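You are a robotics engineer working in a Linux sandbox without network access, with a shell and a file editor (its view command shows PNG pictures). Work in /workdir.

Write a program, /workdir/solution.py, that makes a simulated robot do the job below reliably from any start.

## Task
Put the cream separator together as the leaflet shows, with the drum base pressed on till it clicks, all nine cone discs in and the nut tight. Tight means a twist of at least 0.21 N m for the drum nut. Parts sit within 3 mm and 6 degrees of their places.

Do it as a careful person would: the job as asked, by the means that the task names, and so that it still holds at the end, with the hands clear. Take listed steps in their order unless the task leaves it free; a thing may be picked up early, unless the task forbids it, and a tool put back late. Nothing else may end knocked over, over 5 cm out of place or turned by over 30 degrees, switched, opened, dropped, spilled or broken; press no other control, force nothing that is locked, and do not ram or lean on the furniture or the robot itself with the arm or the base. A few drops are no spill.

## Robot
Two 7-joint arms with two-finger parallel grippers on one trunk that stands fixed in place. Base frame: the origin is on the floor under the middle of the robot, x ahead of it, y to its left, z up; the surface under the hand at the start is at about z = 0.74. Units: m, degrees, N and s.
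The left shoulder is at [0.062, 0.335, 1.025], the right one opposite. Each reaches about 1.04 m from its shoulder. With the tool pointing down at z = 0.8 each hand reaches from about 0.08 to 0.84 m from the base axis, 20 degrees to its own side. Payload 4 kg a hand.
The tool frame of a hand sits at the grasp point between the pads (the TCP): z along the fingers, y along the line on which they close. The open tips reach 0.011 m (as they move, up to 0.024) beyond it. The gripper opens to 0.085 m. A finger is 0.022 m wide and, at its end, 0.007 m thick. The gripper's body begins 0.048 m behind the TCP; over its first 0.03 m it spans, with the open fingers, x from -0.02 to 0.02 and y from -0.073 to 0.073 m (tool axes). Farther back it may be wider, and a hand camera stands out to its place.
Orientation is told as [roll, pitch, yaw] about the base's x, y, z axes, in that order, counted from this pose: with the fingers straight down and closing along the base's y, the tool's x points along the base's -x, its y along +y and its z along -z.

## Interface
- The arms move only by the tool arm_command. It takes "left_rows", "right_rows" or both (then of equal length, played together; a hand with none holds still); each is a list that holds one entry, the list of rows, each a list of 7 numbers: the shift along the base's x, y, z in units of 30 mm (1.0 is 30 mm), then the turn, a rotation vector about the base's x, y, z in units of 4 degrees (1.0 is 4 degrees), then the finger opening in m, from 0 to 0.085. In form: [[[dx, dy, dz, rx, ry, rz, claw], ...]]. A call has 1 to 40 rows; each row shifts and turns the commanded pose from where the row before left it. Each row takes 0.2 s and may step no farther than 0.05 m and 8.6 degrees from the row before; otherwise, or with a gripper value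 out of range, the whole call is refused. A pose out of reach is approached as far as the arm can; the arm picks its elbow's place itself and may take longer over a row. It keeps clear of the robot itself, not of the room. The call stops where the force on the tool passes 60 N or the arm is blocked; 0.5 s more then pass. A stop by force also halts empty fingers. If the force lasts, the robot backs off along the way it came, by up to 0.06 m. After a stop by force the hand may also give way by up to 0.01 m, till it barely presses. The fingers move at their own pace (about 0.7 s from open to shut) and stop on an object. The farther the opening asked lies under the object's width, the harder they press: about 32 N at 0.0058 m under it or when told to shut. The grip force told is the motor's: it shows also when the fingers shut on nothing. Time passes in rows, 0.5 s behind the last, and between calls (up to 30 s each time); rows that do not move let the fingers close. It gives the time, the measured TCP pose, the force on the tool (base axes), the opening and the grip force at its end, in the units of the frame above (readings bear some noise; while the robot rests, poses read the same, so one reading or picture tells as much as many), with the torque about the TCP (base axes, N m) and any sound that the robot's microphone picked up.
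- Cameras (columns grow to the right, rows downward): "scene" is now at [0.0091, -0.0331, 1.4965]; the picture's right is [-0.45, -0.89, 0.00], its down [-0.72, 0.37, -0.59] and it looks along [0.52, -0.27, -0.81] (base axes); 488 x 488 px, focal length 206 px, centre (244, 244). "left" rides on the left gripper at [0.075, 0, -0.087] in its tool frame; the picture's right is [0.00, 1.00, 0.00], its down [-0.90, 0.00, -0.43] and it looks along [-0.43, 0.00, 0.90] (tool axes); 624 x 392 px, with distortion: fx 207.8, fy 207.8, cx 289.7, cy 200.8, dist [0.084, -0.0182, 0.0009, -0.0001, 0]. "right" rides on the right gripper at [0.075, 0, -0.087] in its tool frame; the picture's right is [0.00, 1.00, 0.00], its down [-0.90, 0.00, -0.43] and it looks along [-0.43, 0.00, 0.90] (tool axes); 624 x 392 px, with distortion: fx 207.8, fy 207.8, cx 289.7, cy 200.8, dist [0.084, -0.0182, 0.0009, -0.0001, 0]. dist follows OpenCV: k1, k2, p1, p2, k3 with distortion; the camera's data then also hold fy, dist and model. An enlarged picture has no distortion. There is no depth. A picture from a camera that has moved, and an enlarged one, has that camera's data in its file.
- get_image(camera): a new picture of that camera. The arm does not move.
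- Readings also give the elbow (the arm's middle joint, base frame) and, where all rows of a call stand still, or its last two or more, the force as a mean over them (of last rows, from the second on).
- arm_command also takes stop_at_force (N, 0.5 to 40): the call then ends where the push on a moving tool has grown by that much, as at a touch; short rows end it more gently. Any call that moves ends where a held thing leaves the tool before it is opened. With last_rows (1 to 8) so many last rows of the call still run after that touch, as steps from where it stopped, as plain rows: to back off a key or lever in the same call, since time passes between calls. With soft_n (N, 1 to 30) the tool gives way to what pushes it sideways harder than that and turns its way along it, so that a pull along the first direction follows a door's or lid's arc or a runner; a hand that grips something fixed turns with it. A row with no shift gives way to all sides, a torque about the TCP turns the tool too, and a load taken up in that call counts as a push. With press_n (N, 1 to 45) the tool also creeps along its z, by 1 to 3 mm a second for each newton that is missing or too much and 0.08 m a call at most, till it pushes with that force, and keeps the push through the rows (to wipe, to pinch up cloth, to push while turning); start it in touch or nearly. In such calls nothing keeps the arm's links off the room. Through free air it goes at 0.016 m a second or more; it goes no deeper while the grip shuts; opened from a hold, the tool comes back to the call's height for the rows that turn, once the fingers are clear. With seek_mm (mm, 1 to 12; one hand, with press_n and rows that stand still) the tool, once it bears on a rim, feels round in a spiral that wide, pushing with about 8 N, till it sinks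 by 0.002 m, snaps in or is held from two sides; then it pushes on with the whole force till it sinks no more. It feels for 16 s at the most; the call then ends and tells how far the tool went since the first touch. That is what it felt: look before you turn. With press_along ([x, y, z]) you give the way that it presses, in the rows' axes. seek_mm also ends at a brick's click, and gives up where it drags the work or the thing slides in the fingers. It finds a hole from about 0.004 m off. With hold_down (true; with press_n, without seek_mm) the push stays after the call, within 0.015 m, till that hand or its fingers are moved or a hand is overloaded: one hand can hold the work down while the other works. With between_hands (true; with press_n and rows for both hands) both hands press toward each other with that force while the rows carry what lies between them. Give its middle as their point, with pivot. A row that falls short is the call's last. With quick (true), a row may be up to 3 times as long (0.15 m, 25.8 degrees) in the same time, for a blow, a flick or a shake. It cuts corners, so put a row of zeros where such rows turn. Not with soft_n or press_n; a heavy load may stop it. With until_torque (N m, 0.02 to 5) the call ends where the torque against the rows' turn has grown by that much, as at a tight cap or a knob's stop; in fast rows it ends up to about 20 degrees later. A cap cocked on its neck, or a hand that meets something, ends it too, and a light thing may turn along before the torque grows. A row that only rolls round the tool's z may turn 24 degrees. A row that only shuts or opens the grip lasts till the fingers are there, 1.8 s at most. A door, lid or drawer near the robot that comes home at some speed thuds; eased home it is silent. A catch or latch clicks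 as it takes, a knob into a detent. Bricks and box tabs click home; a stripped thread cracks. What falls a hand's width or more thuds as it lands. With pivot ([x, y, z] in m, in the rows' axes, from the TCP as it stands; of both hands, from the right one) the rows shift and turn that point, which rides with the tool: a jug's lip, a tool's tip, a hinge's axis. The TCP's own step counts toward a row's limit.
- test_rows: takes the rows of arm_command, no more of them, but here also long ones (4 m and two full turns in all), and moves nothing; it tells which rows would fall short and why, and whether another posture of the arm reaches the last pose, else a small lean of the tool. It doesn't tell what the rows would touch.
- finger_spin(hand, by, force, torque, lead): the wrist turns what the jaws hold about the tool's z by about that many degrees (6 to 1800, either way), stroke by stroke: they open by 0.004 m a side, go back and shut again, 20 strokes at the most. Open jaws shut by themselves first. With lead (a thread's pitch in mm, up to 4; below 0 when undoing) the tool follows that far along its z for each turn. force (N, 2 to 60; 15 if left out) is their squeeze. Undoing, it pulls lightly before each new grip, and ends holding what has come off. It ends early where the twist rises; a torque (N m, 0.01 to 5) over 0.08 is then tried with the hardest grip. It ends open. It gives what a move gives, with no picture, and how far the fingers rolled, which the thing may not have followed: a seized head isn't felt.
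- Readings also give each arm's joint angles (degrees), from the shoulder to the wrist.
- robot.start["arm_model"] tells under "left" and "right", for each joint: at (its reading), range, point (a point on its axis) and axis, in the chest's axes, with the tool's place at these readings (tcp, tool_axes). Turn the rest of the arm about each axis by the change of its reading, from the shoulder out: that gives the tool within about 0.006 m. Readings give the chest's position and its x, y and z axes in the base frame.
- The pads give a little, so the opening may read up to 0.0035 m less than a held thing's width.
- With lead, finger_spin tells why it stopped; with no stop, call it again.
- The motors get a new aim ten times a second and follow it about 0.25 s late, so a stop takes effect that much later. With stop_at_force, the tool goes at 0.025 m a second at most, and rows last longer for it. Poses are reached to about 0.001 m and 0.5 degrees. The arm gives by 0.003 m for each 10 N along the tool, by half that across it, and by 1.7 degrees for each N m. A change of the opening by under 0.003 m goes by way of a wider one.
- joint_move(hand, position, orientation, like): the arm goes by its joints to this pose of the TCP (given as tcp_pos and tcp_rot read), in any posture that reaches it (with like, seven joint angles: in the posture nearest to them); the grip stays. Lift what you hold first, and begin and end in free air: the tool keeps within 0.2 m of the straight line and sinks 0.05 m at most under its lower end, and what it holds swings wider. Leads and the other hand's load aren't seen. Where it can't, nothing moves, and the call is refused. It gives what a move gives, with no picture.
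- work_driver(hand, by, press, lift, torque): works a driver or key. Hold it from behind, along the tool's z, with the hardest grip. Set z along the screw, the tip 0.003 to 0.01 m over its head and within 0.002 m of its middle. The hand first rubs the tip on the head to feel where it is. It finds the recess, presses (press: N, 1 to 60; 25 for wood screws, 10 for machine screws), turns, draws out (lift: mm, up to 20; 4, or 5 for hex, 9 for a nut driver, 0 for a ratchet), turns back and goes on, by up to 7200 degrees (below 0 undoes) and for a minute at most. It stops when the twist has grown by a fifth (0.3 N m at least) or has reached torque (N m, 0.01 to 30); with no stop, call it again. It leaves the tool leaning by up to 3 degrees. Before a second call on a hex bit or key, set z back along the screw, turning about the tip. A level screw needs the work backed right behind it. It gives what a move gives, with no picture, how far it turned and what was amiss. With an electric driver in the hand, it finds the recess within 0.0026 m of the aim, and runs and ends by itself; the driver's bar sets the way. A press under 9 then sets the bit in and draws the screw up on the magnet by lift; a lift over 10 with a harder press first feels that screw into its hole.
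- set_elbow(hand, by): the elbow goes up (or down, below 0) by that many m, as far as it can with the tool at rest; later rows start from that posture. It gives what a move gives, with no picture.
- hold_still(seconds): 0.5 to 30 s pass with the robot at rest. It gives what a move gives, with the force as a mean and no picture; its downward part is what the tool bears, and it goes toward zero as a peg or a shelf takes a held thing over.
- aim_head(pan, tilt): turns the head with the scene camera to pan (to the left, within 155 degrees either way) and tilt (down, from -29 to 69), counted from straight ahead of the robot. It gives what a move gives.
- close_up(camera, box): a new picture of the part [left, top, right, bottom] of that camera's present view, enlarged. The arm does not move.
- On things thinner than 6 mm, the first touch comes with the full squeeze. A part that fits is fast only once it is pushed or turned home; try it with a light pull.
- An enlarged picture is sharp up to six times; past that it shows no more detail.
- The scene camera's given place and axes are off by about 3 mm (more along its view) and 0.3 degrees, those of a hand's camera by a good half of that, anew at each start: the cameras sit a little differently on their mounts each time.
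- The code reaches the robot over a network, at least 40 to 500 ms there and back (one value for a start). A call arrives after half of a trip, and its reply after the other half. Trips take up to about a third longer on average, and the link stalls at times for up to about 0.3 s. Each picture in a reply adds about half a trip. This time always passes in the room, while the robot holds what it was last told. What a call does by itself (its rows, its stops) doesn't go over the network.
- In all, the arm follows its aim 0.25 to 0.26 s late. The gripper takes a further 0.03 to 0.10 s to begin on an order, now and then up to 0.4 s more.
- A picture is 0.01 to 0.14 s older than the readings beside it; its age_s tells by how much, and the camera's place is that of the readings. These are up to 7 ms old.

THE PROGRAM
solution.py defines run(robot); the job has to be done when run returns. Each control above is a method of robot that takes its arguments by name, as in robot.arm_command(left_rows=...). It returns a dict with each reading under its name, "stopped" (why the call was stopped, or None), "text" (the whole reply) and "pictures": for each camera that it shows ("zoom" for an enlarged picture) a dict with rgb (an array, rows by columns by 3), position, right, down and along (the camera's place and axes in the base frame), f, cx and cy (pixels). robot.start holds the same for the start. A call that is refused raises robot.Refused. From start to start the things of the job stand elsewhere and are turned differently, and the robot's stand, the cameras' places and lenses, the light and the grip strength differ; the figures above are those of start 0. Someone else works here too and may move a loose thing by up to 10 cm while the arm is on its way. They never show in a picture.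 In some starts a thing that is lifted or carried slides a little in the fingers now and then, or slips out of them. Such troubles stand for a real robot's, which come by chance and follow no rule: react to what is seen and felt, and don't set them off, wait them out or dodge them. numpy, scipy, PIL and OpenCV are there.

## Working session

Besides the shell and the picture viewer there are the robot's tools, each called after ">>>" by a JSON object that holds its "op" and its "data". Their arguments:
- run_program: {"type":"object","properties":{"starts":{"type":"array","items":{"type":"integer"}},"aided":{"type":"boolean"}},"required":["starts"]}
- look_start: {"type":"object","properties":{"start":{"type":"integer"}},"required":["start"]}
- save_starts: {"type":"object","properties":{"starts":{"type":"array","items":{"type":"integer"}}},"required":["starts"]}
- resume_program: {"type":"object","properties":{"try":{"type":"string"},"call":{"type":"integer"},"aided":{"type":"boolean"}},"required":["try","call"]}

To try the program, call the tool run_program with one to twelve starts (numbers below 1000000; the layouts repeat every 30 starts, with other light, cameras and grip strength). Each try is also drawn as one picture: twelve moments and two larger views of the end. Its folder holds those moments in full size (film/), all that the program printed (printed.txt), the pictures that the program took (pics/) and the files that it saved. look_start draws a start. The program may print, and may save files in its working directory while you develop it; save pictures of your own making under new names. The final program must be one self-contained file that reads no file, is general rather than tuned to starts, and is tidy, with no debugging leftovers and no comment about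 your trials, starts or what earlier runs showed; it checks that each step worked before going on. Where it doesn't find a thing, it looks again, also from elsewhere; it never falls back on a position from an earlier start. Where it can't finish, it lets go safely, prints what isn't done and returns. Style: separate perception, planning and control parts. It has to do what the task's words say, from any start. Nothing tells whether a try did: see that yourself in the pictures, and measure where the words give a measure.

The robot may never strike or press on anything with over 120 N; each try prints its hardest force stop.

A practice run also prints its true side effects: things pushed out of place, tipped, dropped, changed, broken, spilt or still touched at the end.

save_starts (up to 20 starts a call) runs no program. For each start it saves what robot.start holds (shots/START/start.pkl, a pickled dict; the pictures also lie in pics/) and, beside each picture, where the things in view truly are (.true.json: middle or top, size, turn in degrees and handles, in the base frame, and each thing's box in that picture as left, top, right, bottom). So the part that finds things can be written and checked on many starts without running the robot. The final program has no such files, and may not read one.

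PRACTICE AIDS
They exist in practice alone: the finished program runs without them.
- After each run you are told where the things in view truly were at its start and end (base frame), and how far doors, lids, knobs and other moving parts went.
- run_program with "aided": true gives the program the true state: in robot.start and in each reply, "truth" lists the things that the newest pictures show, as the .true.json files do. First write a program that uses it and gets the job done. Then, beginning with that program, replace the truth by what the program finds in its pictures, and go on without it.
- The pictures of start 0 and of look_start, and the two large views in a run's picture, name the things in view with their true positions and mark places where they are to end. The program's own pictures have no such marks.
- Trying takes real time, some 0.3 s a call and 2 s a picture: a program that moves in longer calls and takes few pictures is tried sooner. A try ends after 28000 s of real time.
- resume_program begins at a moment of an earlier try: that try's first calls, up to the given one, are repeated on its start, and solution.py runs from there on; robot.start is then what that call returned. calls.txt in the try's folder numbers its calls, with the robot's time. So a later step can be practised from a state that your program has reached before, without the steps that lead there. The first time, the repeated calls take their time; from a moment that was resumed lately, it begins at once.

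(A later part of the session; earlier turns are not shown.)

>>> {"op": "run_program", "data": {"starts": [0]}}

```text
start 0: the program ran to its end; ended at 158 s after 51 calls; force stops 0; side effects: none; picture: runs/008_start0/film.png
truly, at the start (base frame, m): separator base middle [0.488, -0.28, 0.794], turned -85.0 degrees; sealing ring middle [0.364, 0.125, 0.759], turned -90.0 degrees; cone disc middle [0.449, 0.125, 0.771], turned -90.0 degrees; cone disc middle [0.449, 0.037, 0.771], turned -90.0 degrees; cone disc middle [0.449, -0.051, 0.771], turned -90.0 degrees; cone disc middle [0.535, 0.125, 0.771], turned -90.0 degrees; cone disc middle [0.535, 0.037, 0.771], turned -90.0 degrees; cone disc middle [0.535, -0.051, 0.771], turned -90.0 degrees; cone disc middle [0.62, 0.125, 0.771], turned -90.0 degrees; cone disc middle [0.62, 0.037, 0.771], turned -90.0 degrees; cone disc middle [0.62, -0.051, 0.771], turned -90.0 degrees; top disc middle [0.62, -0.139, 0.779], turned -90.0 degrees; drum hood middle [0.332, -0.049, 0.785], turned 63.0 degrees; milk spout middle [0.398, -0.47, 0.764], turned -5.0 degrees; cream spout middle [0.382, -0.66, 0.764], turned -5.0 degrees; float chamber middle [0.668, -0.692, 0.765], turned 74.0 degrees
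truly, at the end (base frame, m): separator base middle [0.488, -0.28, 0.794], turned -85.0 degrees; sealing ring middle [0.364, 0.125, 0.759], turned -90.0 degrees; cone disc middle [0.449, 0.125, 0.771], turned -90.0 degrees; cone disc middle [0.449, 0.037, 0.771], turned -90.0 degrees; cone disc middle [0.449, -0.051, 0.771], turned -90.0 degrees; cone disc middle [0.535, 0.125, 0.771], turned -90.0 degrees; cone disc middle [0.535, 0.037, 0.771], turned -90.0 degrees; cone disc middle [0.535, -0.051, 0.771], turned -90.0 degrees; cone disc middle [0.62, 0.125, 0.771], turned -90.0 degrees; cone disc middle [0.62, 0.037, 0.771], turned -90.0 degrees; cone disc middle [0.62, -0.051, 0.771], turned -90.0 degrees; top disc middle [0.62, -0.139, 0.779], turned -90.0 degrees; drum hood middle [0.332, -0.049, 0.785], turned 63.0 degrees; milk spout middle [0.398, -0.47, 0.764], turned -5.0 degrees; cream spout middle [0.382, -0.66, 0.764], turned -5.0 degrees; float chamber middle [0.668, -0.692, 0.765], turned 74.0 degrees
le "solution.py", line 1343, in mount
    arm.glide(arm.pose.shifted((max(bench.stack_top, placed.skin()[:, 2].max()) + 45 - arm.pose.p[2]) * UP))
    ~~~~~~~~~^^^^^^^^^^^^^^^^^^^^^^^^^^^^^^^^^^^^^^^^^^^^^^^^^^^^^^^^^^^^^^^^^^^^^^^^^^^^^^^^^^^^^^^^^^^^^^^
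  File "solution.py", line 1071, in glide
    self.go(self.leg(self.pose, goal, stride=stride))
    ~~~~~~~^^^^^^^^^^^^^^^^^^^^^^^^^^^^^^^^^^^^^^^^^^
  File "solution.py", line 1068, in go
    raise Setback(f'the {self.side} arm did not get there: {stopped or "out of reach"}')
<run_path>.Setback: the right arm did not get there: out of reach
```

```bash
cd /workdir && wc -l solution.py && ls runs/008_start0 && cut -c1-420 runs/008_start0/log.txt
```

```text
1461 solution.py
calls.txt
film
film.png
fits.pkl
log.txt
pics
printed.txt
solution.py
state0025.pkl
state0045.pkl
view0002.pkl
view0005.pkl
view0007.pkl
view0009.pkl
view0011.pkl
view0013.pkl
view0015.pkl
view0017.pkl
view0020.pkl
view0022.pkl
view0025.pkl
view0028.pkl
view0036.pkl
1 4s get_ready>take_stock>travel>travel  l [ 500.6  230.7 1160.1] [-0.  0. 90.] F [-0.5 -0.5 -0.5] w85.1 q [ 2 62 -1 98 78]   left joints allow a turn about the tool's z of: [100.0, -270.0]
3 10s get_ready>take_stock>use>park>travel  l [ 288.8  658.9 1149.6] [  0.  -0. 130.] F [-0.5  0.3  1.5] w85.1 q [ 33  75  -7  95 112]   left joints allow a turn about the tool's z of: [70.0, -330.0]
4 14s get_ready>take_stock>travel>travel  r [ 530.   -40.4 1149.8] [ -0.   0. -90.] F [-0.7 -1.1  1.4] w85.1 q [-47  33  32 112  46]   right joints allow a turn about the tool's z of: [230.0, -130.0]
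6 18s get_ready>take_stock>travel>travel  r [ 529.3 -331.2 1161.3] [  0.   0. -90.] F [-0.7  0.5 -0.3] w85.1 q [-55  56  25 104  72]   right joints allow a turn about the tool's z of: [270.0, -120.0]
8 22s get_ready>take_stock>travel>travel  r [ 530.9 -648.4 1159.2] [  0.   0. -90.] F [-0.3 -0.3  0.3] w85.1 q [-47  21  37 118 115]   right joints allow a turn about the tool's z of: [300.0, -60.0]
10 24s get_ready>take_stock>locate_leaflet aim_head r [ 530.9 -648.2 1159.6] [  0.   0. -90.] F [ 0.6 -0.6 -0.1] w85.1 q [-47  21  37 118 115] {'pan': -13, 'tilt': 40}  
12 52s get_ready>calibrate>view_from_afar>travel>travel  r [ 493.  -298.9  938.9] [  0.   0. -90.] F [-0.2  0.  -0.1] w85.1 q [-52  97  28  64  60]   right joints allow a turn about the tool's z of: [320.0, -150.0]
14 60s get_ready>calibrate>view_from_afar>travel>travel  r [ 524.  -313.3  994.8] [  0. -15. 135.] F [ 0.2 -1.   0.1] w85.1 q [-19  74   0  84 -47]   right joints allow a turn about the tool's z of: [150.0, -270.0]
16 65s get_ready>calibrate>view_from_afar>travel>travel  r [ 480.9 -291.5  941.2] [  0. -15.  45.] F [-0.1  0.6  0.3] w85.1 q [   0  111  -16   44 -121]   right joints allow a turn about the tool's z of: [60.0, -360.0]
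   fit calibrate [13, 15, 17] separator base (487.9,-280.7,739.8 t0.5 h1.4) step [-3.9 -0.9 -6.4  0.1 -0.3  0.8] m0.50 s0.65
   fit calibrate [13, 15, 17] separator base (487.9,-280.6,739.7 t0.5 h-174.7) step [ 0.   0.1 -0.1  0.   0.  -2.1] m0.55 s0.64
   fit calibrate [13] separator base (490.5,-278.3,740.8 t0.1 h-174.6) step [ 2.6  2.3  1.  -0.1  0.4  0.1] m0.91 s0.55
   fit calibrate [15] separator base (489.7,-282.8,741.2 t0.1 h-174.9) step [ 1.8 -2.2  1.5  0.1  0.6 -0.1] m0.95 s0.54
   fit calibrate [17] separator base (487.6,-280.5,740.1 t0.4 h-174.6) step [-0.3  0.   0.4  0.   0.1  0.1] m0.92 s0.64
   fit calibrate [13, 15, 17] separator base (489.3,-280.3,741.7 t0.1 h-174.9) step [ 1.4  0.3  2.   0.   0.4 -0.2] m0.90 s0.64
18 75s get_ready>use>park>travel  r [ 289.  -660.4 1149.7] [  -0.   -0. -130.] F [ 0.1 -0.3 -0.1] w85.1 q [ -7  74   2  94 104]   right joints allow a turn about the tool's z of: [290.0, -70.0]
19 81s get_ready>calibrate>view_from_afar>travel>travel  l [426.4 151.3 839.9] [ -0.   0. 135.] F [ 0.6 -0.6 -0.4] w85.1 q [  1 111  -1  39  20]   left joints allow a turn about the tool's z of: [220.0, -260.0]
21 88s get_ready>calibrate>view_from_afar>travel>travel  l [450.3 138.6 900.6] [  0. -15. -90.] F [-0.4  0.  -0.3] w85.1 q [ 30 109 -36  52 -77]   left joints allow a turn about the tool's z of: [350.0, -120.0]
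23 97s get_ready>calibrate>view_from_afar>travel>travel  l [466.1 128.2 849.4] [  0. -15.  30.] F [0.7 0.2 1. ] w85.1 q [-14 109  35  40  86]   left joints allow a turn about the tool's z of: [110.0, -350.0]
24 100s get_ready>calibrate>view_from_afar>travel>travel  l [466.4 129.5 848.9] [ -0. -15.  15.] F [0.3 0.  0. ] w85.1 q [-18 113  38  35  98]   left joints allow a turn about the tool's z of: [100.0, -360.0]
   fit calibrate [20, 22, 25] cone disc (449.5,125.7,764.6 t0.7 h-0.0) step [-1.5  0.6  4.  -0.5 -0.1 -0. ] m0.67 s1.00
   fit calibrate [20, 22, 25] cone disc (449.5,125.7,764.6 t0.7 h-0.0) step [ 0.  0.  0. -0.  0. -0.] m0.68 s1.00
   fit calibrate [20] cone disc (449.5,124.8,766.4 t0.2 h0.0) step [ 0.1 -0.9  1.8  0.7 -0.   0. ] m0.95 s1.00
   fit calibrate [22] cone disc (449.5,126.6,766.1 t0.1 h-0.0) step [ 0.1  0.9  1.5  0.7  0.3 -0. ] m1.00 s1.00
   fit calibrate [25] cone disc (448.4,125.7,766.3 t0.3 h-0.0) step [-1.1 -0.   1.7  0.4  0.2 -0. ] m0.97 s1.00
   fit calibrate [20, 22, 25] cone disc (449.3,125.5,766.0 t0.2 h0.0) step [-0.2 -0.2  1.4  0.5  0.1  0. ] m0.97 s1.00
separator base (489.2,-280.3,741.7 t0.0 h-174.9)
bowl (544.8,-507.2,753.0 t0.2 h-0.0)
float chamber (665.9,-689.3,752.9 t8.3 h0.0)
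milk spout (403.1,-449.1,752.1 t0.7 h-94.0)
cream spout (388.1,-635.0,752.8 t0.3 h-94.1)
sealing ring (366.1,124.4,755.0 t1.4 h-0.0)
drum base (331.4,-175.4,752.6 t0.2 h0.0)
float (661.2,-284.8,739.7 t1.5 h0.0)
drum hood (337.5,-48.1,750.3 t0.5 h-0.0)
cone disc (449.3,125.5,766.0 t0.2 h0.0)
cone disc (536.6,125.3,761.2 t0.3 h-0.0)
cone disc (451.2,37.0,760.0 t0.4 h0.0)
cone disc (536.9,37.2,759.9 t0.3 h-0.0)
cone disc (622.1,125.6,761.1 t0.2 h0.0)
top disc (622.0,-138.8,760.7 t0.3 h0.0)
cone disc (622.4,37.4,760.8 t0.4 h0.0)
cone disc (623.0,-51.0,760.1 t0.0 h0.0)
cone disc (537.2,-51.1,760.5 t0.6 h0.0)
cone disc (451.4,-51.4,759.9 t0.1 h0.0)
drum nut (560.0,-119.1,743.1 t0.3 h0.0)
plug (490.6,-668.9,743.7 t94.3 h-90.4)
leaflet (724.0,-215.0,740.0 t30.0 h0.0)
rails (366.1,124.4,755.0 t0.0 h90.0)
peg (451.0,125.1,760.6 t0.0 h90.0)
peg (536.6,125.3,761.2 t0.0 h90.0)
peg (451.2,37.0,760.0 t0.0 h90.0)
peg (536.9,37.2,759.9 t0.0 h90.0)
peg (622.1,125.6,761.1 t0.0 h90.0)
peg (622.0,-138.8,760.7 t0.0 h90.0)
peg (622.4,37.4,760.8 t0.0 h90.0)
peg (623.0,-51.0,760.1 t0.0 h90.0)
peg (537.2,-51.1,760.5 t0.0 h90.0)
peg (451.4,-51.4,759.9 t0.0 h90.0)
socket (507.7,-733.7,741.0 t4.6 h0.1)
right [-0.88, 2.66, 0.11, 0.08, -0.12, 0.12] [  56.  -333.3 1024.6]
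left [-0.62, -0.4, 0.56, -0.3, 0.09, 0.02] [  62.1  335.  1024.6]
== checkpoint 25 drum base
26 107s mount>take>use>park>travel  l [ 289.4  661.4 1148.9] [  0.   0. 130.] F [-0.3  0.1  0.6] w85.1 q [ 18  74  -4  94 110]   left joints allow a turn about the tool's z of: [70.0, -330.0]
27 112s mount>take>travel>travel  r [ 332.7 -173.7  911.3] [   0.    0. -135.] F [-0.7 -0.8 -0.4] w70.3 q [-46 121  17  48  -3]   right joints allow a turn about the tool's z of: [190.0, -250.0]
   fit check_from_above [28] drum base (326.7,-173.2,749.9 t0.1 h-0.0) step [-4.7  2.2 -2.8  0.1  0.2 -0. ] m0.98 s0.92
29 114s mount>take>glide  r [ 325.7 -173.7  893.3] [   0.    0. -135.] F [-0.5 -0.3 -0.4] w40.4 q [-44 123  19  44  -6]   right joints allow a turn about the tool's z of: [190.0, -250.0]
30 117s mount>take>feel  r [ 326.6 -174.   843.4] [   0.   -0. -135.] F [-0.3 -1.1  0.3] w40.0 q [-38 127  27  36 -14] {'stop_at_force': 5.0}  right joints allow a turn about the tool's z of: [270.0, -240.0]
31 119s mount>take>settle  r [ 326.9 -172.5  838.7] [  -0.    0. -135.] F [-0.1 -0.1  0. ] w40.0 q [-37 128  27  34 -14]   right joints allow a turn about the tool's z of: [270.0, -240.0]
32 120s mount>take>settle  r [ 327.  -173.9  837.4] [  -0.    0. -135.] F [ 0.   0.9 -0.2] w40.0 q [-37 128  28  34 -14]   right joints allow a turn about the tool's z of: [270.0, -240.0]
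33 121s mount>take>settle  r [ 326.2 -173.3  838.6] [   0.   -0. -135.] F [ 0.7 -0.1  0.1] w40.3 q [-37 128  28  35 -14]   right joints allow a turn about the tool's z of: [270.0, -240.0]
34 123s mount>take>set_fingers  r [ 326.2 -173.3  838.7] [   0.   -0. -135.] F [-0.1  0.3 -0.4] w15.8 q [-37 128  28  35 -14]   right joints allow a turn about the tool's z of: [270.0, -240.0]
35 127s mount>travel>travel  r [ 489.5 -280.6  959.6] [   0.   -0. -130.] F [ 0.  -0.6 -1.1] w15.8 q [-43  95  20  65  24]   right joints allow a turn about the tool's z of: [280.0, -190.0]
   fit check_load [36] drum base (490.3,-280.2,869.7 t0.4 h5.0) step [ 0.2 -0.2 -1.1  0.1  0.  -0. ] m0.96 s0.83
   fit check_load [36] separator base (489.3,-280.3,742.1 t0.0 h-174.9) step [ 0.1 -0.   0.3 -0.   0.  -0. ] m0.83 s0.33
37 129s mount>settle  r [ 488.2 -278.9  962.7] [   0.   -0. -130.] F [-0.1  0.4 -1.6] w15.8 q [-43  95  21  66  24]   right joints allow a turn about the tool's z of: [280.0, -190.0]
38 130s mount>settle  r [ 488.2 -280.1  962.1] [   0.   -0. -130.] F [ 1.4  0.3 -1.2] w15.8 q [-43  95  21  66  24]   right joints allow a turn about the tool's z of: [280.0, -190.0]
39 133s mount>feel  r [ 487.6 -280.6  915.5] [   0.   -1. -130.] F [ 0.2 -0.1 -2.5] w15.8 q [-40 100  24  58  22] {'stop_at_force': 4.0}  right joints allow a turn about the tool's z of: [280.0, -190.0]
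40 134s mount>settle  r [ 489.5 -280.7  912.1] [   0.   -0. -130.] F [ 0.2 -0.3 -1.2] w15.8 q [-40 100  23  58  22]   right joints allow a turn about the tool's z of: [280.0, -190.0]
41 136s mount>settle  r [ 488.3 -279.5  912.1] [   0.   -1. -130.] F [ 0.3  0.8 -1. ] w15.8 q [-40 100  24  58  21]   right joints allow a turn about the tool's z of: [280.0, -190.0]
42 137s mount>settle  r [ 488.3 -279.6  912.6] [   0.   -0. -130.] F [ 0.6  0.1 -1.7] w15.8 q [-40 100  24  58  21]   right joints allow a turn about the tool's z of: [280.0, -190.0]
43 138s mount>settle  r [ 489.4 -279.8  913.1] [   0.   -0. -130.] F [ 0.  -0.7 -1.9] w15.8 q [-40 100  24  58  21]   right joints allow a turn about the tool's z of: [280.0, -190.0]
44 139s mount>settle  r [ 487.6 -280.7  912.5] [   0.    0. -130.] F [-0.5  0.6 -2.1] w15.8 q [-40 101  24  57  21]   right joints allow a turn about the tool's z of: [280.0, -190.0]
45 142s mount>feel  r [ 488.7 -279.8  892.7] [   0.   -1. -130.] F [-0.5 -0.7 -0.5] w15.8 q [-39 101  25  55  20] {'stop_at_force': 4.0} stopped in row 10 (right hand): the force on the tool changed by as much as was asked; the commanded pose now lies on the row's line, as far along as the tool got right joints allow a turn about the tool's z of: [280.0, -190.0] stopped in row 10 (right hand): the force on the tool c
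touch True (0.0,-0.1,61.0 t0.2 h179.9)
== checkpoint 45 touch
46 145s mount>finish  r [ 488.5 -279.4  891.7] [   0.   -1. -130.] F [-1.4 -0.8  8.9] w15.8 q [-39 102  25  55  20] {'press_n': 10}  right joints allow a turn about the tool's z of: [280.0, -190.0] heard: snap
press 10 (0.1,-0.4,60.0 t0.2 h179.9)
47 148s mount>finish  r [ 488.5 -279.3  891.4] [   0.   -1. -130.] F [-4.  -0.3 19.7] w15.8 q [-39 102  25  55  20] {'press_n': 20}  right joints allow a turn about the tool's z of: [280.0, -190.0]
press 20 (-0.0,-0.4,59.7 t0.2 h179.9)
48 151s mount>finish  r [ 489.7 -278.2  867.9] [   0.   -0. -130.] F [-1.8  2.5 16.5] w15.8 q [-37 103  27  51  18] {'press_n': 30}  right joints allow a turn about the tool's z of: [280.0, -190.0]
press 30 (-1.8,-1.6,36.2 t0.3 h-180.0)
49 154s mount>finish  r [ 489.6 -278.2  848.7] [   0.   -0. -130.] F [-8.2  0.7 43.8] w15.8 q [-36 105  28  48  17] {'press_n': 45}  right joints allow a turn about the tool's z of: [280.0, -190.0]
press 45 (-1.7,-1.9,17.0 t0.3 h179.9)
50 156s mount>let_go>set_fingers  r [ 489.7 -278.3  848.9] [   0.   -0. -130.] F [-0.2  0.5  0. ] w25.3 q [-36 105  28  48  17]   right joints allow a turn about the tool's z of: [280.0, -190.0]
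51 158s mount>glide  r [ 488.2 -280.3  878.1] [   0.   -1. -130.] F [-0.3 -0.1 -0.3] w25.3 q [-37 103  26  53  20]   right joints allow a turn about the tool's z of: [280.0, -190.0]
Traceback (most recent call last):
  File "solution.py", line 1458, in run
    job.mount(DRUM)
    ~~~~~~~~~^^^^^^
  File "solution.py", line 1436, in _mount_logged
    _mount(self, shape)
    ~~~~~~^^^^^^^^^^^^^
  File "solution.py", line 1343, in mount
    arm.glide(arm.pose.shifted((max(bench.stack_top, placed.skin()[:, 2].max()) + 45 - arm.pose.p[2]) * UP))
    ~~~~~~~~~^^^^^^^^^^^^^^^^^^^^^^^^^^^^^^^^^^^^^^^^^^^^^^^^^^^^^^^^^^^^^^^^^^^^^^^^^^^^^^^^^^^^^^^^^^^^^^^
  File "solution.py", line 1071, in glide
    self.go(self.leg(self.pose, goal, stride=stride))
    ~~~~~~~^^^^^^^^^^^^^^^^^^^^^^^^^^^^^^^^^^^^^^^^^^
  File "solution.py", line 1068, in go
    raise Setback(f'the {self.side} arm did not get there: {stopped or "out of reach"}')
<run_path>.Setback: the right arm did not get there: out of reach
```

```bash
cd /workdir; wc -l dev/src/*.py dev/*.py; cat dev/src/10_geometry.py dev/src/20_kit.py
```

```text
   229 dev/src/10_geometry.py
   128 dev/src/20_kit.py
   190 dev/src/30_perception.py
   170 dev/src/32_search.py
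   251 dev/src/40_planning.py
   158 dev/src/50_control.py
   233 dev/src/60_job.py
    77 dev/ba.py
    17 dev/ba1.py
     9 dev/build.py
    18 dev/e1.py
    30 dev/h2.py
    79 dev/hooks.py
    36 dev/hough.py
    83 dev/lib0.py
    24 dev/m2.py
    28 dev/m3.py
    22 dev/m4.py
    44 dev/m5.py
    13 dev/mont.py
  1359 dev/sep.py
    31 dev/survey_test.py
    29 dev/t.py
    14 dev/t2.py
    49 dev/tools.py
    19 dev/x1.py
  3340 total
"""Puts the cream separator together as its leaflet shows.

Every part is found with the hand cameras by fitting its edges, looked at again just before it is
taken, measured once more in the fingers, set on the stack under force watch and checked in its seat.

Lengths are in mm and angles in degrees. A hand's frame has its origin at the TCP, y along the line
on which the fingers close and z up along the hand; its camera sits on the -x side.

Sections: geometry, the kit, perception, planning, control, the job.
"""
from dataclasses import dataclass
from functools import cached_property, lru_cache
from itertools import product

import cv2
import numpy as np
from scipy import ndimage
from scipy.spatial.transform import Rotation

# ======================================================================================================
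# Geometry
# ======================================================================================================

UP = np.array([0.0, 0.0, 1.0])


def unit(vectors):
    return vectors / (np.linalg.norm(vectors, axis=-1, keepdims=True) + 1e-12)


def wrapped(angle):
    return (angle + 180.0) % 360.0 - 180.0


def angle_between(one, other):
    return np.degrees(np.arccos(np.clip((unit(one) * unit(other)).sum(-1), -1, 1)))


def bearing(vector):
    return np.degrees(np.arctan2(vector[1], vector[0]))


def turned(roll=0.0, pitch=0.0, yaw=0.0):
    return Rotation.from_euler('xyz', [roll, pitch, yaw], degrees=True).as_matrix()


class Pose:
    """A place `p` and a turn `R`, or a batch of them. `pose @ other` chains poses or carries points."""

    def __init__(self, p=(0, 0, 0), R=None):
        self.p = np.array(p, float)
        self.R = np.eye(3) if R is None else np.array(R, float)

    def __matmul__(self, other):
        if isinstance(other, Pose):
            return Pose(self.p + (self.R @ other.p[..., None])[..., 0], self.R @ other.R)
        return np.asarray(other) @ self.R.T + self.p

    @property
    def inverse(self):
        return Pose(-self.p @ self.R, self.R.T)

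    @property
    def axis(self):
        return self.R[..., 2]

    @property
    def tilt(self):
        return angle_between(self.axis, UP)

    @property
    def heading(self):
        return bearing(self.R[:, 0])

    def shifted(self, shift):
        return Pose(self.p + shift, self.R)

    def stepped(self, step, pivot=None):
        """The pose after a shift step[:3] and a turn step[3:] about the pivot, both in base axes."""
        pivot = self.p if pivot is None else pivot
        turn = Rotation.from_rotvec(step[3:], degrees=True).as_matrix()
        return Pose(pivot + step[:3] + turn @ (self.p - pivot), turn @ self.R)

    def step_to(self, other):
        return np.r_[other.p - self.p, Rotation.from_matrix(other.R @ self.R.T).as_rotvec(degrees=True)]

    def aligned(self, axis, pivot=None):
        """The pose after the smallest turn that brings its z along the axis."""
        return self.stepped(np.r_[0, 0, 0, unit(np.cross(self.axis, axis)) * angle_between(self.axis, axis)], pivot)

    def raised(self, height):
        """The pose moved along its own z."""
        return self.shifted(height * self.axis)

    def spun(self, angles):
        """The pose turned about its own z; a batch, if several angles are given."""
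        return self @ Pose(R=Rotation.from_euler('z', angles, degrees=True).as_matrix())


def round_points(radius, height, count):
    angle = np.arange(count) * 2 * np.pi / count
    return np.stack([radius * np.cos(angle), radius * np.sin(angle), np.full(count, float(height))], 1)


def line_points(start, end, gap):
    start, end = np.array(start, float), np.array(end, float)
    return np.linspace(start, end, int(np.ceil(np.linalg.norm(end - start) / gap)) + 1)


@dataclass(eq=False)
class Shape:
    """A solid made of an outline (r, z) turned about z and of blocks (low corner, high corner).

    What a camera sees of it: circles (r, z), the flanks of turned walls ((r, z), (r, z)) and
    straight edges (start, end); its colour shows on the circles (r, z) of its faces.
    """
    name: str
    colour: str = 'plain'
    outline: tuple = ()
    blocks: tuple = ()
    circles: tuple = ()
    walls: tuple = ()
    edges: tuple = ()
    faces: tuple = ()

    GRID = 0.25
    BORDER = 30.0

    @cached_property
    def _section(self):
        """Signed distance to the outline, as a table over z and r."""
        corners = np.array(self.outline, float)
        low = np.array([-corners[:, 0].max() - self.BORDER, corners[:, 1].min() - self.BORDER])
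        columns, rows = np.ceil((corners.max(0) + self.BORDER - low) / self.GRID).astype(int)
        solid = np.zeros((rows, columns), np.uint8)
        for side in (1, -1):
            cv2.fillPoly(solid, [np.round((corners * (side, 1) - low) / self.GRID).astype(np.int32)], 1)
        table = ndimage.distance_transform_edt(1 - solid) - ndimage.distance_transform_edt(solid) * solid + solid
        return table.astype(np.float32) * self.GRID, low

    def distance(self, points):
        """Signed distance of points, given in the shape's frame, from its surface."""
        nearest = np.full(points.shape[:-1], np.inf)
        if self.outline:
            table, low = self._section
            column = (np.hypot(points[..., 0], points[..., 1]) - low[0]) / self.GRID + 0.5
            row = (points[..., 2] - low[1]) / self.GRID + 0.5
            i, j = np.clip(row, 0, table.shape[0] - 1), np.minimum(column, table.shape[1] - 1)
            nearest = table[i.astype(int), j.astype(int)] + np.hypot(row - i, column - j) * self.GRID
        for low, high in self.blocks:
            beyond = np.maximum(low - points, points - high)
            nearest = np.minimum(nearest, np.linalg.norm(np.maximum(beyond, 0), axis=-1)
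                                 + np.minimum(beyond.max(-1), 0))
        return nearest

    @lru_cache(maxsize=None)
    def skin(self, gap=8.0):
        """Points all over the surface."""
        points = []
        for start, end in zip(self.outline, self.outline[1:] + self.outline[:1]):
            points += [round_points(r, z, int(2 * np.pi * r / gap) + 1) for r, z in line_points(start, end, gap)[1:]]
        for low, high in self.blocks:
            grid = np.array(list(product(*[line_points(a, b, gap) for a, b in zip(low, high)])))
            points.append(grid[(np.isclose(grid, low) | np.isclose(grid, high)).any(1)])
        return np.concatenate(points)

    @cached_property
    def ball(self):
        """Middle and radius of a ball that holds the shape."""
        corners = np.concatenate([round_points(r, z, 16) for r, z in self.outline]
                                 + [list(product(*zip(low, high))) for low, high in self.blocks])
        middle = (corners.min(0) + corners.max(0)) / 2
        return middle, np.linalg.norm(corners - middle, axis=1).max()

    @cached_property
    def face_points(self):
        return np.concatenate([round_points(radius, height, 16) for radius, height in self.faces])

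    def contour(self, eye):
        """Points, and the directions there, of the lines that may show from the eye."""
        gap = np.clip(self.ball[1] / 18, 1.2, 8.0)
        points, directions = [], []
        for radius, height in self.circles:
            ring = round_points(radius, height, int(np.clip(2 * np.pi * radius / gap, 20, 96)))
            points.append(ring)
            directions.append(np.cross(UP, ring) / radius)
        lines = list(self.edges)
        for (r0, z0), (r1, z1) in self.walls:
            cosine = (r0 + (r1 - r0) / (z1 - z0) * (eye[2] - z0)) / np.hypot(eye[0], eye[1])
            for side in (1, -1) if abs(cosine) < 0.97 else ():
                around = turned(yaw=bearing(eye) + side * np.degrees(np.arccos(cosine)))
                lines.append((around @ (r0, 0, z0), around @ (r1, 0, z1)))
        for start, end in lines:
            along = line_points(start, end, gap * 0.6)
            points.append((along[1:] + along[:-1]) / 2)
            directions.append(unit(np.diff(along, axis=0)))
        return np.concatenate(points), np.concatenate(directions)


@dataclass(eq=False)
class Thing:
    shape: Shape
    pose: Pose

    @property
    def middle(self):
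        return self.pose @ self.shape.ball[0]

    @property
    def radius(self):
        return self.shape.ball[1]

    def skin(self, gap=8.0):
        return self.pose @ self.shape.skin(gap)

    def distance(self, points):
        return self.shape.distance(self.pose.inverse @ points)


def clearance(points, things, enough=30.0):
    """The least distance between the points and the things, up to `enough`."""
    least = enough
    for thing in things:
        near = points[np.linalg.norm(points - thing.middle, axis=-1) < thing.radius + least]
        if len(near):
            least = min(least, thing.distance(near).min())
    return least


# ======================================================================================================
# The kit. A part's frame has its origin in the middle of its underside and x toward its label or snout.
# ======================================================================================================

TABLE_HEIGHT = 740.0
MAT_THICKNESS = 8.0


def block_edges(low, high):
    corners = set(product(*zip(low, high)))
    return tuple((a, b) for a, b in product(corners, corners) if a < b and np.count_nonzero(np.subtract(a, b)) == 1)


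def spout(name, colour):
    return Shape(
        name, colour,
        outline=((40.8, 0), (49.5, 0), (50.5, 5.5), (54.4, 5.5), (54.4, 31.2), (51.5, 31.2), (51.5, 9), (43.6, 9),
                 (43.6, 18.4), (40.8, 18.4)),
        blocks=(((53, -9, 6), (78, 9, 16.5)), ((78, -9, 3), (102, 9, 13.5))),
        circles=((54.4, 31), (51.4, 31), (43.6, 18.2), (40.7, 18.2)),
        edges=(((58, -8.2, 19.9), (101, -8.2, 13.8)), ((58, 8.2, 19.9), (101, 8.2, 13.8))),
        faces=((52.9, 31), (47.5, 20), (42.2, 18.2)))


LABEL = ((58, -22.5, 12), (68.3, 22.5, 42.8))
HOUSING = Shape(
    'separator base',
    outline=((0, 0), (66.7, 0), (66.7, 9.5), (61.5, 46), (54.4, 57.3), (54.4, 108.5), (51.1, 108.5), (51.1, 57), (10.5, 57),
             (10.5, 62.5), (5.2, 62.5), (5.2, 70), (2.4, 78.2), (0, 78.2)),
    blocks=(LABEL,), circles=((54.4, 108.3), (51.1, 108.3), (10.5, 62), (51.2, 56.2), (54.5, 57), (66.7, 9.5), (2.5, 78)),
    edges=block_edges(*LABEL),
    faces=((52.7, 108.3), (25, 57)))
DRUM = Shape(
    'drum base',
    outline=((5.5, 0), (38.05, 0), (38.05, 14), (35.8, 14), (35.8, 6), (28.5, 6), (14.4, 19), (13.5, 22.6),
             (7.9, 22.6), (7.9, 92), (5.85, 95.5), (3.85, 95.5), (3.85, 20), (5.5, 18)),
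    circles=((38.05, 14), (35.8, 14), (28.5, 6), (13.5, 22.6), (5.85, 95.5), (3.85, 95.5)),
    walls=(((7.9, 25), (7.9, 80)),),
    faces=((20, 14), (32, 10)))
RING = Shape(
    'sealing ring', 'dark',
    outline=((30.05, 0), (35.05, 0), (35.05, 3.5), (30.05, 3.5)),
    circles=((35.05, 3.5), (30.05, 3.5), (30.05, 0), (35.05, 0)),
    faces=((32.5, 3.5),))
DISC = Shape(
    'cone disc',
    outline=((27.5, 0), (29.1, 0), (29.1, 1.5), (14.1, 12.8), (8.45, 12.8), (8.45, 11.3), (13.5, 11.3)),
    circles=((29.1, 1.5), (14.1, 12.8), (8.45, 12.8)),
    faces=((11.3, 12.8), (21, 7.5)))
TOP_DISC = Shape(
    'top disc', 'red',
    outline=((27.5, 0), (29.1, 0), (29.1, 1.6), (14, 12.8), (14, 27.6), (8.45, 27.6), (8.45, 11.3), (13.5, 11.3)),
    circles=((29.1, 1.6), (14, 27.4), (8.45, 27.4)), walls=(((14, 14), (14, 27)),),
    faces=((11.2, 27.4), (21, 7.5)))
HOOD = Shape(
    'drum hood',
    outline=((31.5, 0), (33.85, 0), (33.85, 46.5), (18.6, 61.4), (18.6, 73), (8.45, 73), (8.45, 69), (16, 69),
             (16, 60), (31.5, 45)),
    circles=((33.85, 46.5), (18.6, 73), (8.45, 73), (18.65, 61.4), (33.8, 1)), walls=(((33.85, 2), (33.85, 45)),),
    faces=((13.5, 73), (25, 55)))
NUT = Shape(
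    'drum nut', 'brass',
    outline=((8.5, 0), (16, 0), (16, 12.5), (8.5, 12.5)),
    circles=((15, 12.5), (8.5, 12.5)),
    faces=((12, 12.5),))
MILK_SPOUT = spout('milk spout', 'blue')
CREAM_SPOUT = spout('cream spout', 'yellow')
CHAMBER = Shape(
    'float chamber',
    outline=((0, 6), (47, 6), (47, 0), (49.5, 0), (50.5, 6), (54.3, 6), (54.3, 10), (33.6, 10), (33.6, 35),
             (30.5, 35), (30.5, 10), (0, 10)),
    circles=((54.25, 10), (33.65, 35), (30.45, 35), (54.3, 6.4), (33.6, 10), (30.6, 10), (3.8, 10)),
    faces=((44, 10), (18, 10)))
FLOAT = Shape(
    'float', 'orange',
    outline=((0, 0), (29.1, 0), (29.1, 10), (7, 12.2), (7, 22), (5.8, 23.4), (0, 23.4)),
    circles=((29.1, 10), (7, 12.1), (28.8, 2.4), (5.8, 23.4)),
    faces=((18, 11), (3, 23.4)))
BOWL = Shape(
    'bowl',
    outline=((5, 12), (34.5, 12), (34.5, 0), (38.5, 0), (38.5, 12), (65, 27), (73.2, 45), (73.2, 71.6), (71.4, 71.6),
             (71.4, 45), (63.3, 28.5), (38.8, 15.2), (10.2, 15.2), (10.2, 24), (7.3, 26.3), (5, 24)),
    circles=((73.4, 71.6), (71.5, 71.6), (39.1, 15.4), (63.35, 29), (7.1, 27)),
    faces=((25, 15.4), (50, 22)))
HANDLE = ((-4, -15.9, 64.8), (4, 15.9, 80.4))
PLUG = Shape(
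    'plug', 'green',
    outline=((0, 0), (3.4, 0), (4.85, 3.4), (4.85, 14.7), (7.8, 14.7), (7.8, 18.5), (4.8, 18.5), (4.8, 65), (0, 65)),
    blocks=(HANDLE,), circles=((3.4, 0), (7.8, 14.7), (7.8, 18.5)),
    walls=(((3.4, 0), (4.85, 3.4)), ((4.85, 3.4), (4.85, 14)), ((7.8, 14.7), (7.8, 18.5)), ((4.8, 20), (4.8, 64))),
    edges=block_edges(*HANDLE),
    faces=((1, 8), (1, 30), (1, 50), (3, 72)))
SOCKET = Shape(
    'socket', 'teal',
    outline=((5.5, 0), (10.5, 0), (10.5, 16), (5.5, 16)), circles=((10.5, 16), (5.5, 16)),
    faces=((8, 16),))
LEAFLET = Shape('leaflet', blocks=(((0, -215, 0), (10, 215, 305)),), edges=block_edges((0, -210, 0), (0, 210, 300)))
LEAFLET_LEAN = 30.0
TABLE = Shape('table', blocks=(((100, -1200, -30), (1300, 800, 0)),))
PEG = Shape('peg', outline=((0, -18), (13, -18), (13, 11), (7, 11), (7, 18), (0, 18)))
RAILS = Shape('rails', blocks=(((-38, 17, -10), (38, 23, 0)), ((-38, -23, -10), (38, -17, 0)),
                               ((17, -38, -10), (23, 38, 0)), ((-23, -38, -10), (-17, 38, 0))))

# The parts in the leaflet's order.
ORDER = (DRUM, RING, *[DISC] * 9, TOP_DISC, HOOD, NUT, MILK_SPOUT, CREAM_SPOUT, CHAMBER, FLOAT, BOWL, PLUG)


def tip_reach(opening):
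    """How far the finger tips stand beyond the TCP."""
    return np.sqrt(57.3 ** 2 - (opening / 2 - 5.5) ** 2) - 32.7


@lru_cache(maxsize=None)
def fingers(opening):
    half, tip = opening / 2, -tip_reach(opening)
    blocks = []
    for wide, thick, low, high in ((11, 7, 0, 42), (7.5, 12.5, 6, 42), (14, 32, 42, 60)):
        blocks.append(((-wide, half, tip + low), (wide, half + thick, tip + high)))
        blocks.append(((-wide, -half - thick, tip + low), (wide, -half, tip + high)))
    return Shape('fingers', blocks=tuple(blocks))


PALM = Shape(
    'palm', outline=((0, 90), (39, 90), (39, 140), (47, 140), (47, 340), (0, 340)),
    blocks=(((-20, -73, 48), (20, 73, 98)), ((-100, -25, 81), (-66, 25, 125)), ((-75, -45, 120), (-40, 45, 160)),
            ((30, -15, 80), (55, 15, 130))))
```

```bash
cd /workdir; cat dev/src/30_perception.py
```

```text
# ======================================================================================================
# Perception
# ======================================================================================================

# Lowest and highest hue, and least saturation. Glare turns brass pale and greenish, or white.
COLOURS = {'red': (-20, 14, 0.25), 'orange': (8, 50, 0.25), 'brass': (25, 95, 0.1), 'yellow': (32, 70, 0.2),
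           'green': (100, 165, 0.22), 'teal': (172, 203, 0.22), 'blue': (203, 245, 0.2)}


class Camera:
    """What is learnt about a camera: the colour that it gives to grey and the error of its mount."""

    def __init__(self, wide_picture):
        pixels = cv2.blur(np.asarray(wide_picture['rgb'], np.float32), (3, 3))[::3, ::3].reshape(-1, 3)
        pixels = pixels[(pixels.min(1) > 50) & (pixels.max(1) < 245)]
        tints = np.log(pixels / pixels[:, 1:2])
        grey = np.median(tints, 0)
        for width in (0.1, 0.06, 0.04, 0.03, 0.03):
            off = np.linalg.norm(tints - grey, axis=1)
            grey = tints[off <= max(width, off.min())].mean(0)
        self.grey = np.exp(grey - grey.mean()).astype(np.float32)
        self.mount_error = np.zeros(6)


def told_pose(picture):
    axes = np.stack([picture['right'], picture['down'], picture['along']], 1)
    return Pose(1000 * np.asarray(picture['position']), Rotation.from_matrix(axes).as_matrix())


class View:
    """An enlarged picture, the pose of its camera (x right, y down, z ahead) and what hides things in it."""

    def __init__(self, picture, camera):
        self.camera = told_pose(picture) @ Pose().stepped(camera.mount_error)
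        self.focal, self.centre = picture['f'], np.array([picture['cx'], picture['cy']])
        rgb = np.asarray(picture['rgb'], np.float32) / camera.grey
        self.rgb = cv2.GaussianBlur(np.minimum(rgb, 255 / camera.grey.max()), (0, 0), 0.7)
        self.size = np.array(self.rgb.shape[1::-1])
        self.grain = 0.4 + np.median(np.linalg.norm(np.diff(self.rgb, axis=1), axis=-1))
        self.hiders = []

    def project(self, points):
        local = self.camera.inverse @ points
        return self.centre + self.focal * local[..., :2] / np.maximum(local[..., 2:], 1.0)

    def onto_level(self, pixels, height):
        """Where the rays through the pixels meet the level at this height."""
        rays = np.insert((pixels - self.centre) / self.focal, 2, 1.0, axis=-1) @ self.camera.R.T
        return self.camera.p + rays * (height - self.camera.p[2]) / np.minimum(rays[..., 2:], -0.2)

    def shows(self, pixels, border=3):
        return ((pixels > border) & (pixels < self.size - border)).all(-1)

    def sample(self, pixels):
        return cv2.remap(self.rgb, (pixels - 0.5).astype(np.float32), None, cv2.INTER_LINEAR,
                         borderMode=cv2.BORDER_REPLICATE)

    def sees(self, points, things):
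        """Which of the points lie in the picture with none of the things in front of them."""
        seen = self.shows(self.project(points))
        rays = unit(self.camera.p - points)
        for thing in [*things, *self.hiders]:
            ahead = ((thing.middle - points) * rays).sum(1)
            miss = np.linalg.norm(points + rays * ahead[:, None] - thing.middle, axis=1)
            crossing = np.flatnonzero(seen & (miss < thing.radius) & (ahead > -thing.radius))
            strides = np.arange(0, 2 * thing.radius, max(1.2, thing.radius / 70))
            depths = np.maximum(ahead[crossing, None] - thing.radius, 1.2) + strides
            inside = thing.distance(points[crossing, None] + rays[crossing, None] * depths[..., None]) < -0.3
            seen[crossing] = ~inside.any(1)
        return seen


def has_colour(rgb, colour):
    hue, saturation, value = np.moveaxis(cv2.cvtColor(rgb / np.float32(255), cv2.COLOR_RGB2HSV), -1, 0)
    if colour == 'plain':
        return saturation < 0.25
    if colour == 'dark':
        return (saturation < 0.28) & (value < 0.42)
    low, high, least = COLOURS[colour]
    glare = (colour == 'brass') & (value > 0.8) & (saturation <= least)
    return ((hue - low) % 360 < high - low) & (saturation > least) & (value > 0.08) | glare


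def colour_share(view, points, colour):
    """For each row of points, the share of those in the picture that have the colour."""
    pixels = view.project(points)
    shown = view.shows(pixels)
    return (has_colour(view.sample(pixels), colour) & shown).sum(-1) / np.maximum(shown.sum(-1), 3)


def own_colour(view, thing):
    points = thing.pose @ thing.shape.face_points
    points = points[view.sees(points, [])]
    return colour_share(view, points[None], thing.shape.colour)[0] if len(points) else 0.0


@dataclass
class Slack:
    """How far off a guessed pose may be."""
    across: float
    height: float
    tilt: float
    heading: float = 4.0

    @property
    def spread(self):
        return np.array([self.across, self.across, self.height, self.tilt, self.tilt, self.heading])


@dataclass
class Fit:
    pose: Pose
    match: float = 0.0  # share of the visible contour that lies on edges of the picture
    seen: float = 0.0  # share of the contour that is visible
    pivot: np.ndarray = None
    weight: np.ndarray = None  # information matrix of a step about the pivot

    @property
    def good(self):
        return self.match > 0.5 and self.seen > 0.15


def edges_across(view, pixels, tangents, reach, count=10):
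    """Offsets and strengths (0 to 1) of the picture's edges that run along the tangents, within reach."""
    normals = tangents[:, ::-1] * (1, -1)
    offsets = np.arange(-reach - 2, reach + 2.1, 0.5)
    scan = pixels[:, None] + normals[:, None] * offsets[:, None]
    before, middle, after = (view.sample(scan + tangents[:, None] * shift) for shift in (-1.5, 0, 1.5))
    slope = np.linalg.norm(np.gradient(before + middle + after, 0.5, axis=1), axis=-1) / 3
    skew = np.linalg.norm(after - before, axis=-1) / 3
    left, here, right = slope[:, :-2], slope[:, 1:-1], slope[:, 2:]
    clear = np.maximum(slope - 1.5 * skew - 0.5 * view.grain, 0)
    dominant = slope / (ndimage.maximum_filter1d(slope, 13, axis=1) + 1e-6)
    strength = (clear / (clear + view.grain) * dominant)[:, 1:-1] * ((here >= left) & (here > right))
    place = offsets[1:-1] + 0.25 * (left - right) / np.minimum(left - 2 * here + right, -1e-6)
    best = np.argsort(-strength, axis=1)[:, :count]
    return np.take_along_axis(place, best, 1), np.take_along_axis(strength, best, 1)


def match_edges(jacobian, offsets, strengths, spread, prior, starts, blurs):
    """Anneals each start toward the step that lays the contour on edges; returns the likeliest step."""
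    evidence = 40.0 / len(jacobian)
    products = (jacobian[:, :, None] * jacobian[:, None]).reshape(len(jacobian), -1)
    steps = starts
    for blur in blurs:
        shifts = steps @ jacobian.T
        pull = strengths * np.exp(-0.5 * np.minimum(((offsets - shifts[..., None]) / blur) ** 2, 60))
        total = pull.sum(-1) + 0.15
        weight = (evidence / blur ** 2 * (1 - 0.15 / total) @ products).reshape(-1, 6, 6)
        goal = evidence / blur ** 2 * ((pull * offsets).sum(-1) / total) @ jacobian + prior / spread ** 2
        steps = np.linalg.solve(weight + np.diag(spread ** -2.0), goal[..., None])[..., 0]
    best = np.argmax(evidence * np.log(total).sum(1) - 0.5 * (((steps - prior) / spread) ** 2).sum(1))
    return steps[best], weight[best], np.mean(total[best] > 0.3)


def fit(views, guess, slack, others=(), pivot=None, tries=60):
    """The pose near the guessed thing's at which its contour lies best on the edges of the pictures."""
    random = np.random.default_rng(0)
    pose, spread = guess.pose, slack.spread
    pivot = guess.middle if pivot is None else pivot
    moved = np.zeros(6)
    for share, count in ((1.0, tries), (0.25, tries // 4 + 1), (0.0, 1)):
        scans, seen = [], 0.0
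        for view in views:
            points, directions = guess.shape.contour(pose.inverse @ view.camera.p)
            points, directions = pose @ points, directions @ pose.R.T
            visible = view.sees(points, [Thing(guess.shape, pose), *others])
            seen = max(seen, visible.mean())
            if visible.sum() < 12:
                continue
            points, pixels = points[visible], view.project(points[visible])
            tangents = unit(view.project(points + 0.01 * directions[visible]) - pixels)
            motions = [*np.broadcast_to(np.eye(3)[:, None], (3, *points.shape)),
                       *np.radians(np.cross(np.eye(3)[:, None], points - pivot - moved[:3]))]
            jacobian = np.stack([((view.project(points + 0.01 * motion) - pixels) / 0.01
                                  * tangents[:, ::-1] * (1, -1)).sum(1) for motion in motions], 1)
            sway = share * np.sqrt(((jacobian * spread) ** 2).sum(1).mean())
            scans.append((jacobian, *edges_across(view, pixels, tangents, min(2.5 * sway + 3, 90)), sway))
        if not scans:
            return Fit(guess.pose)
        jacobian, offsets, strengths = (np.concatenate([scan[i] for scan in scans]) for i in range(3))
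        starts = random.normal(size=(count, 6)) * spread * share
        starts[0] = 0
        blurs = np.geomspace(max(0.35 * scans[0][3], 1.0), 0.7, 14 if share else 6)
        step, weight, match = match_edges(jacobian, offsets, strengths, spread, -moved, starts, blurs)
        pose = pose.stepped(step, pivot + moved[:3])
        moved += step
    return Fit(pose, match, seen, pivot + moved[:3], weight)
```

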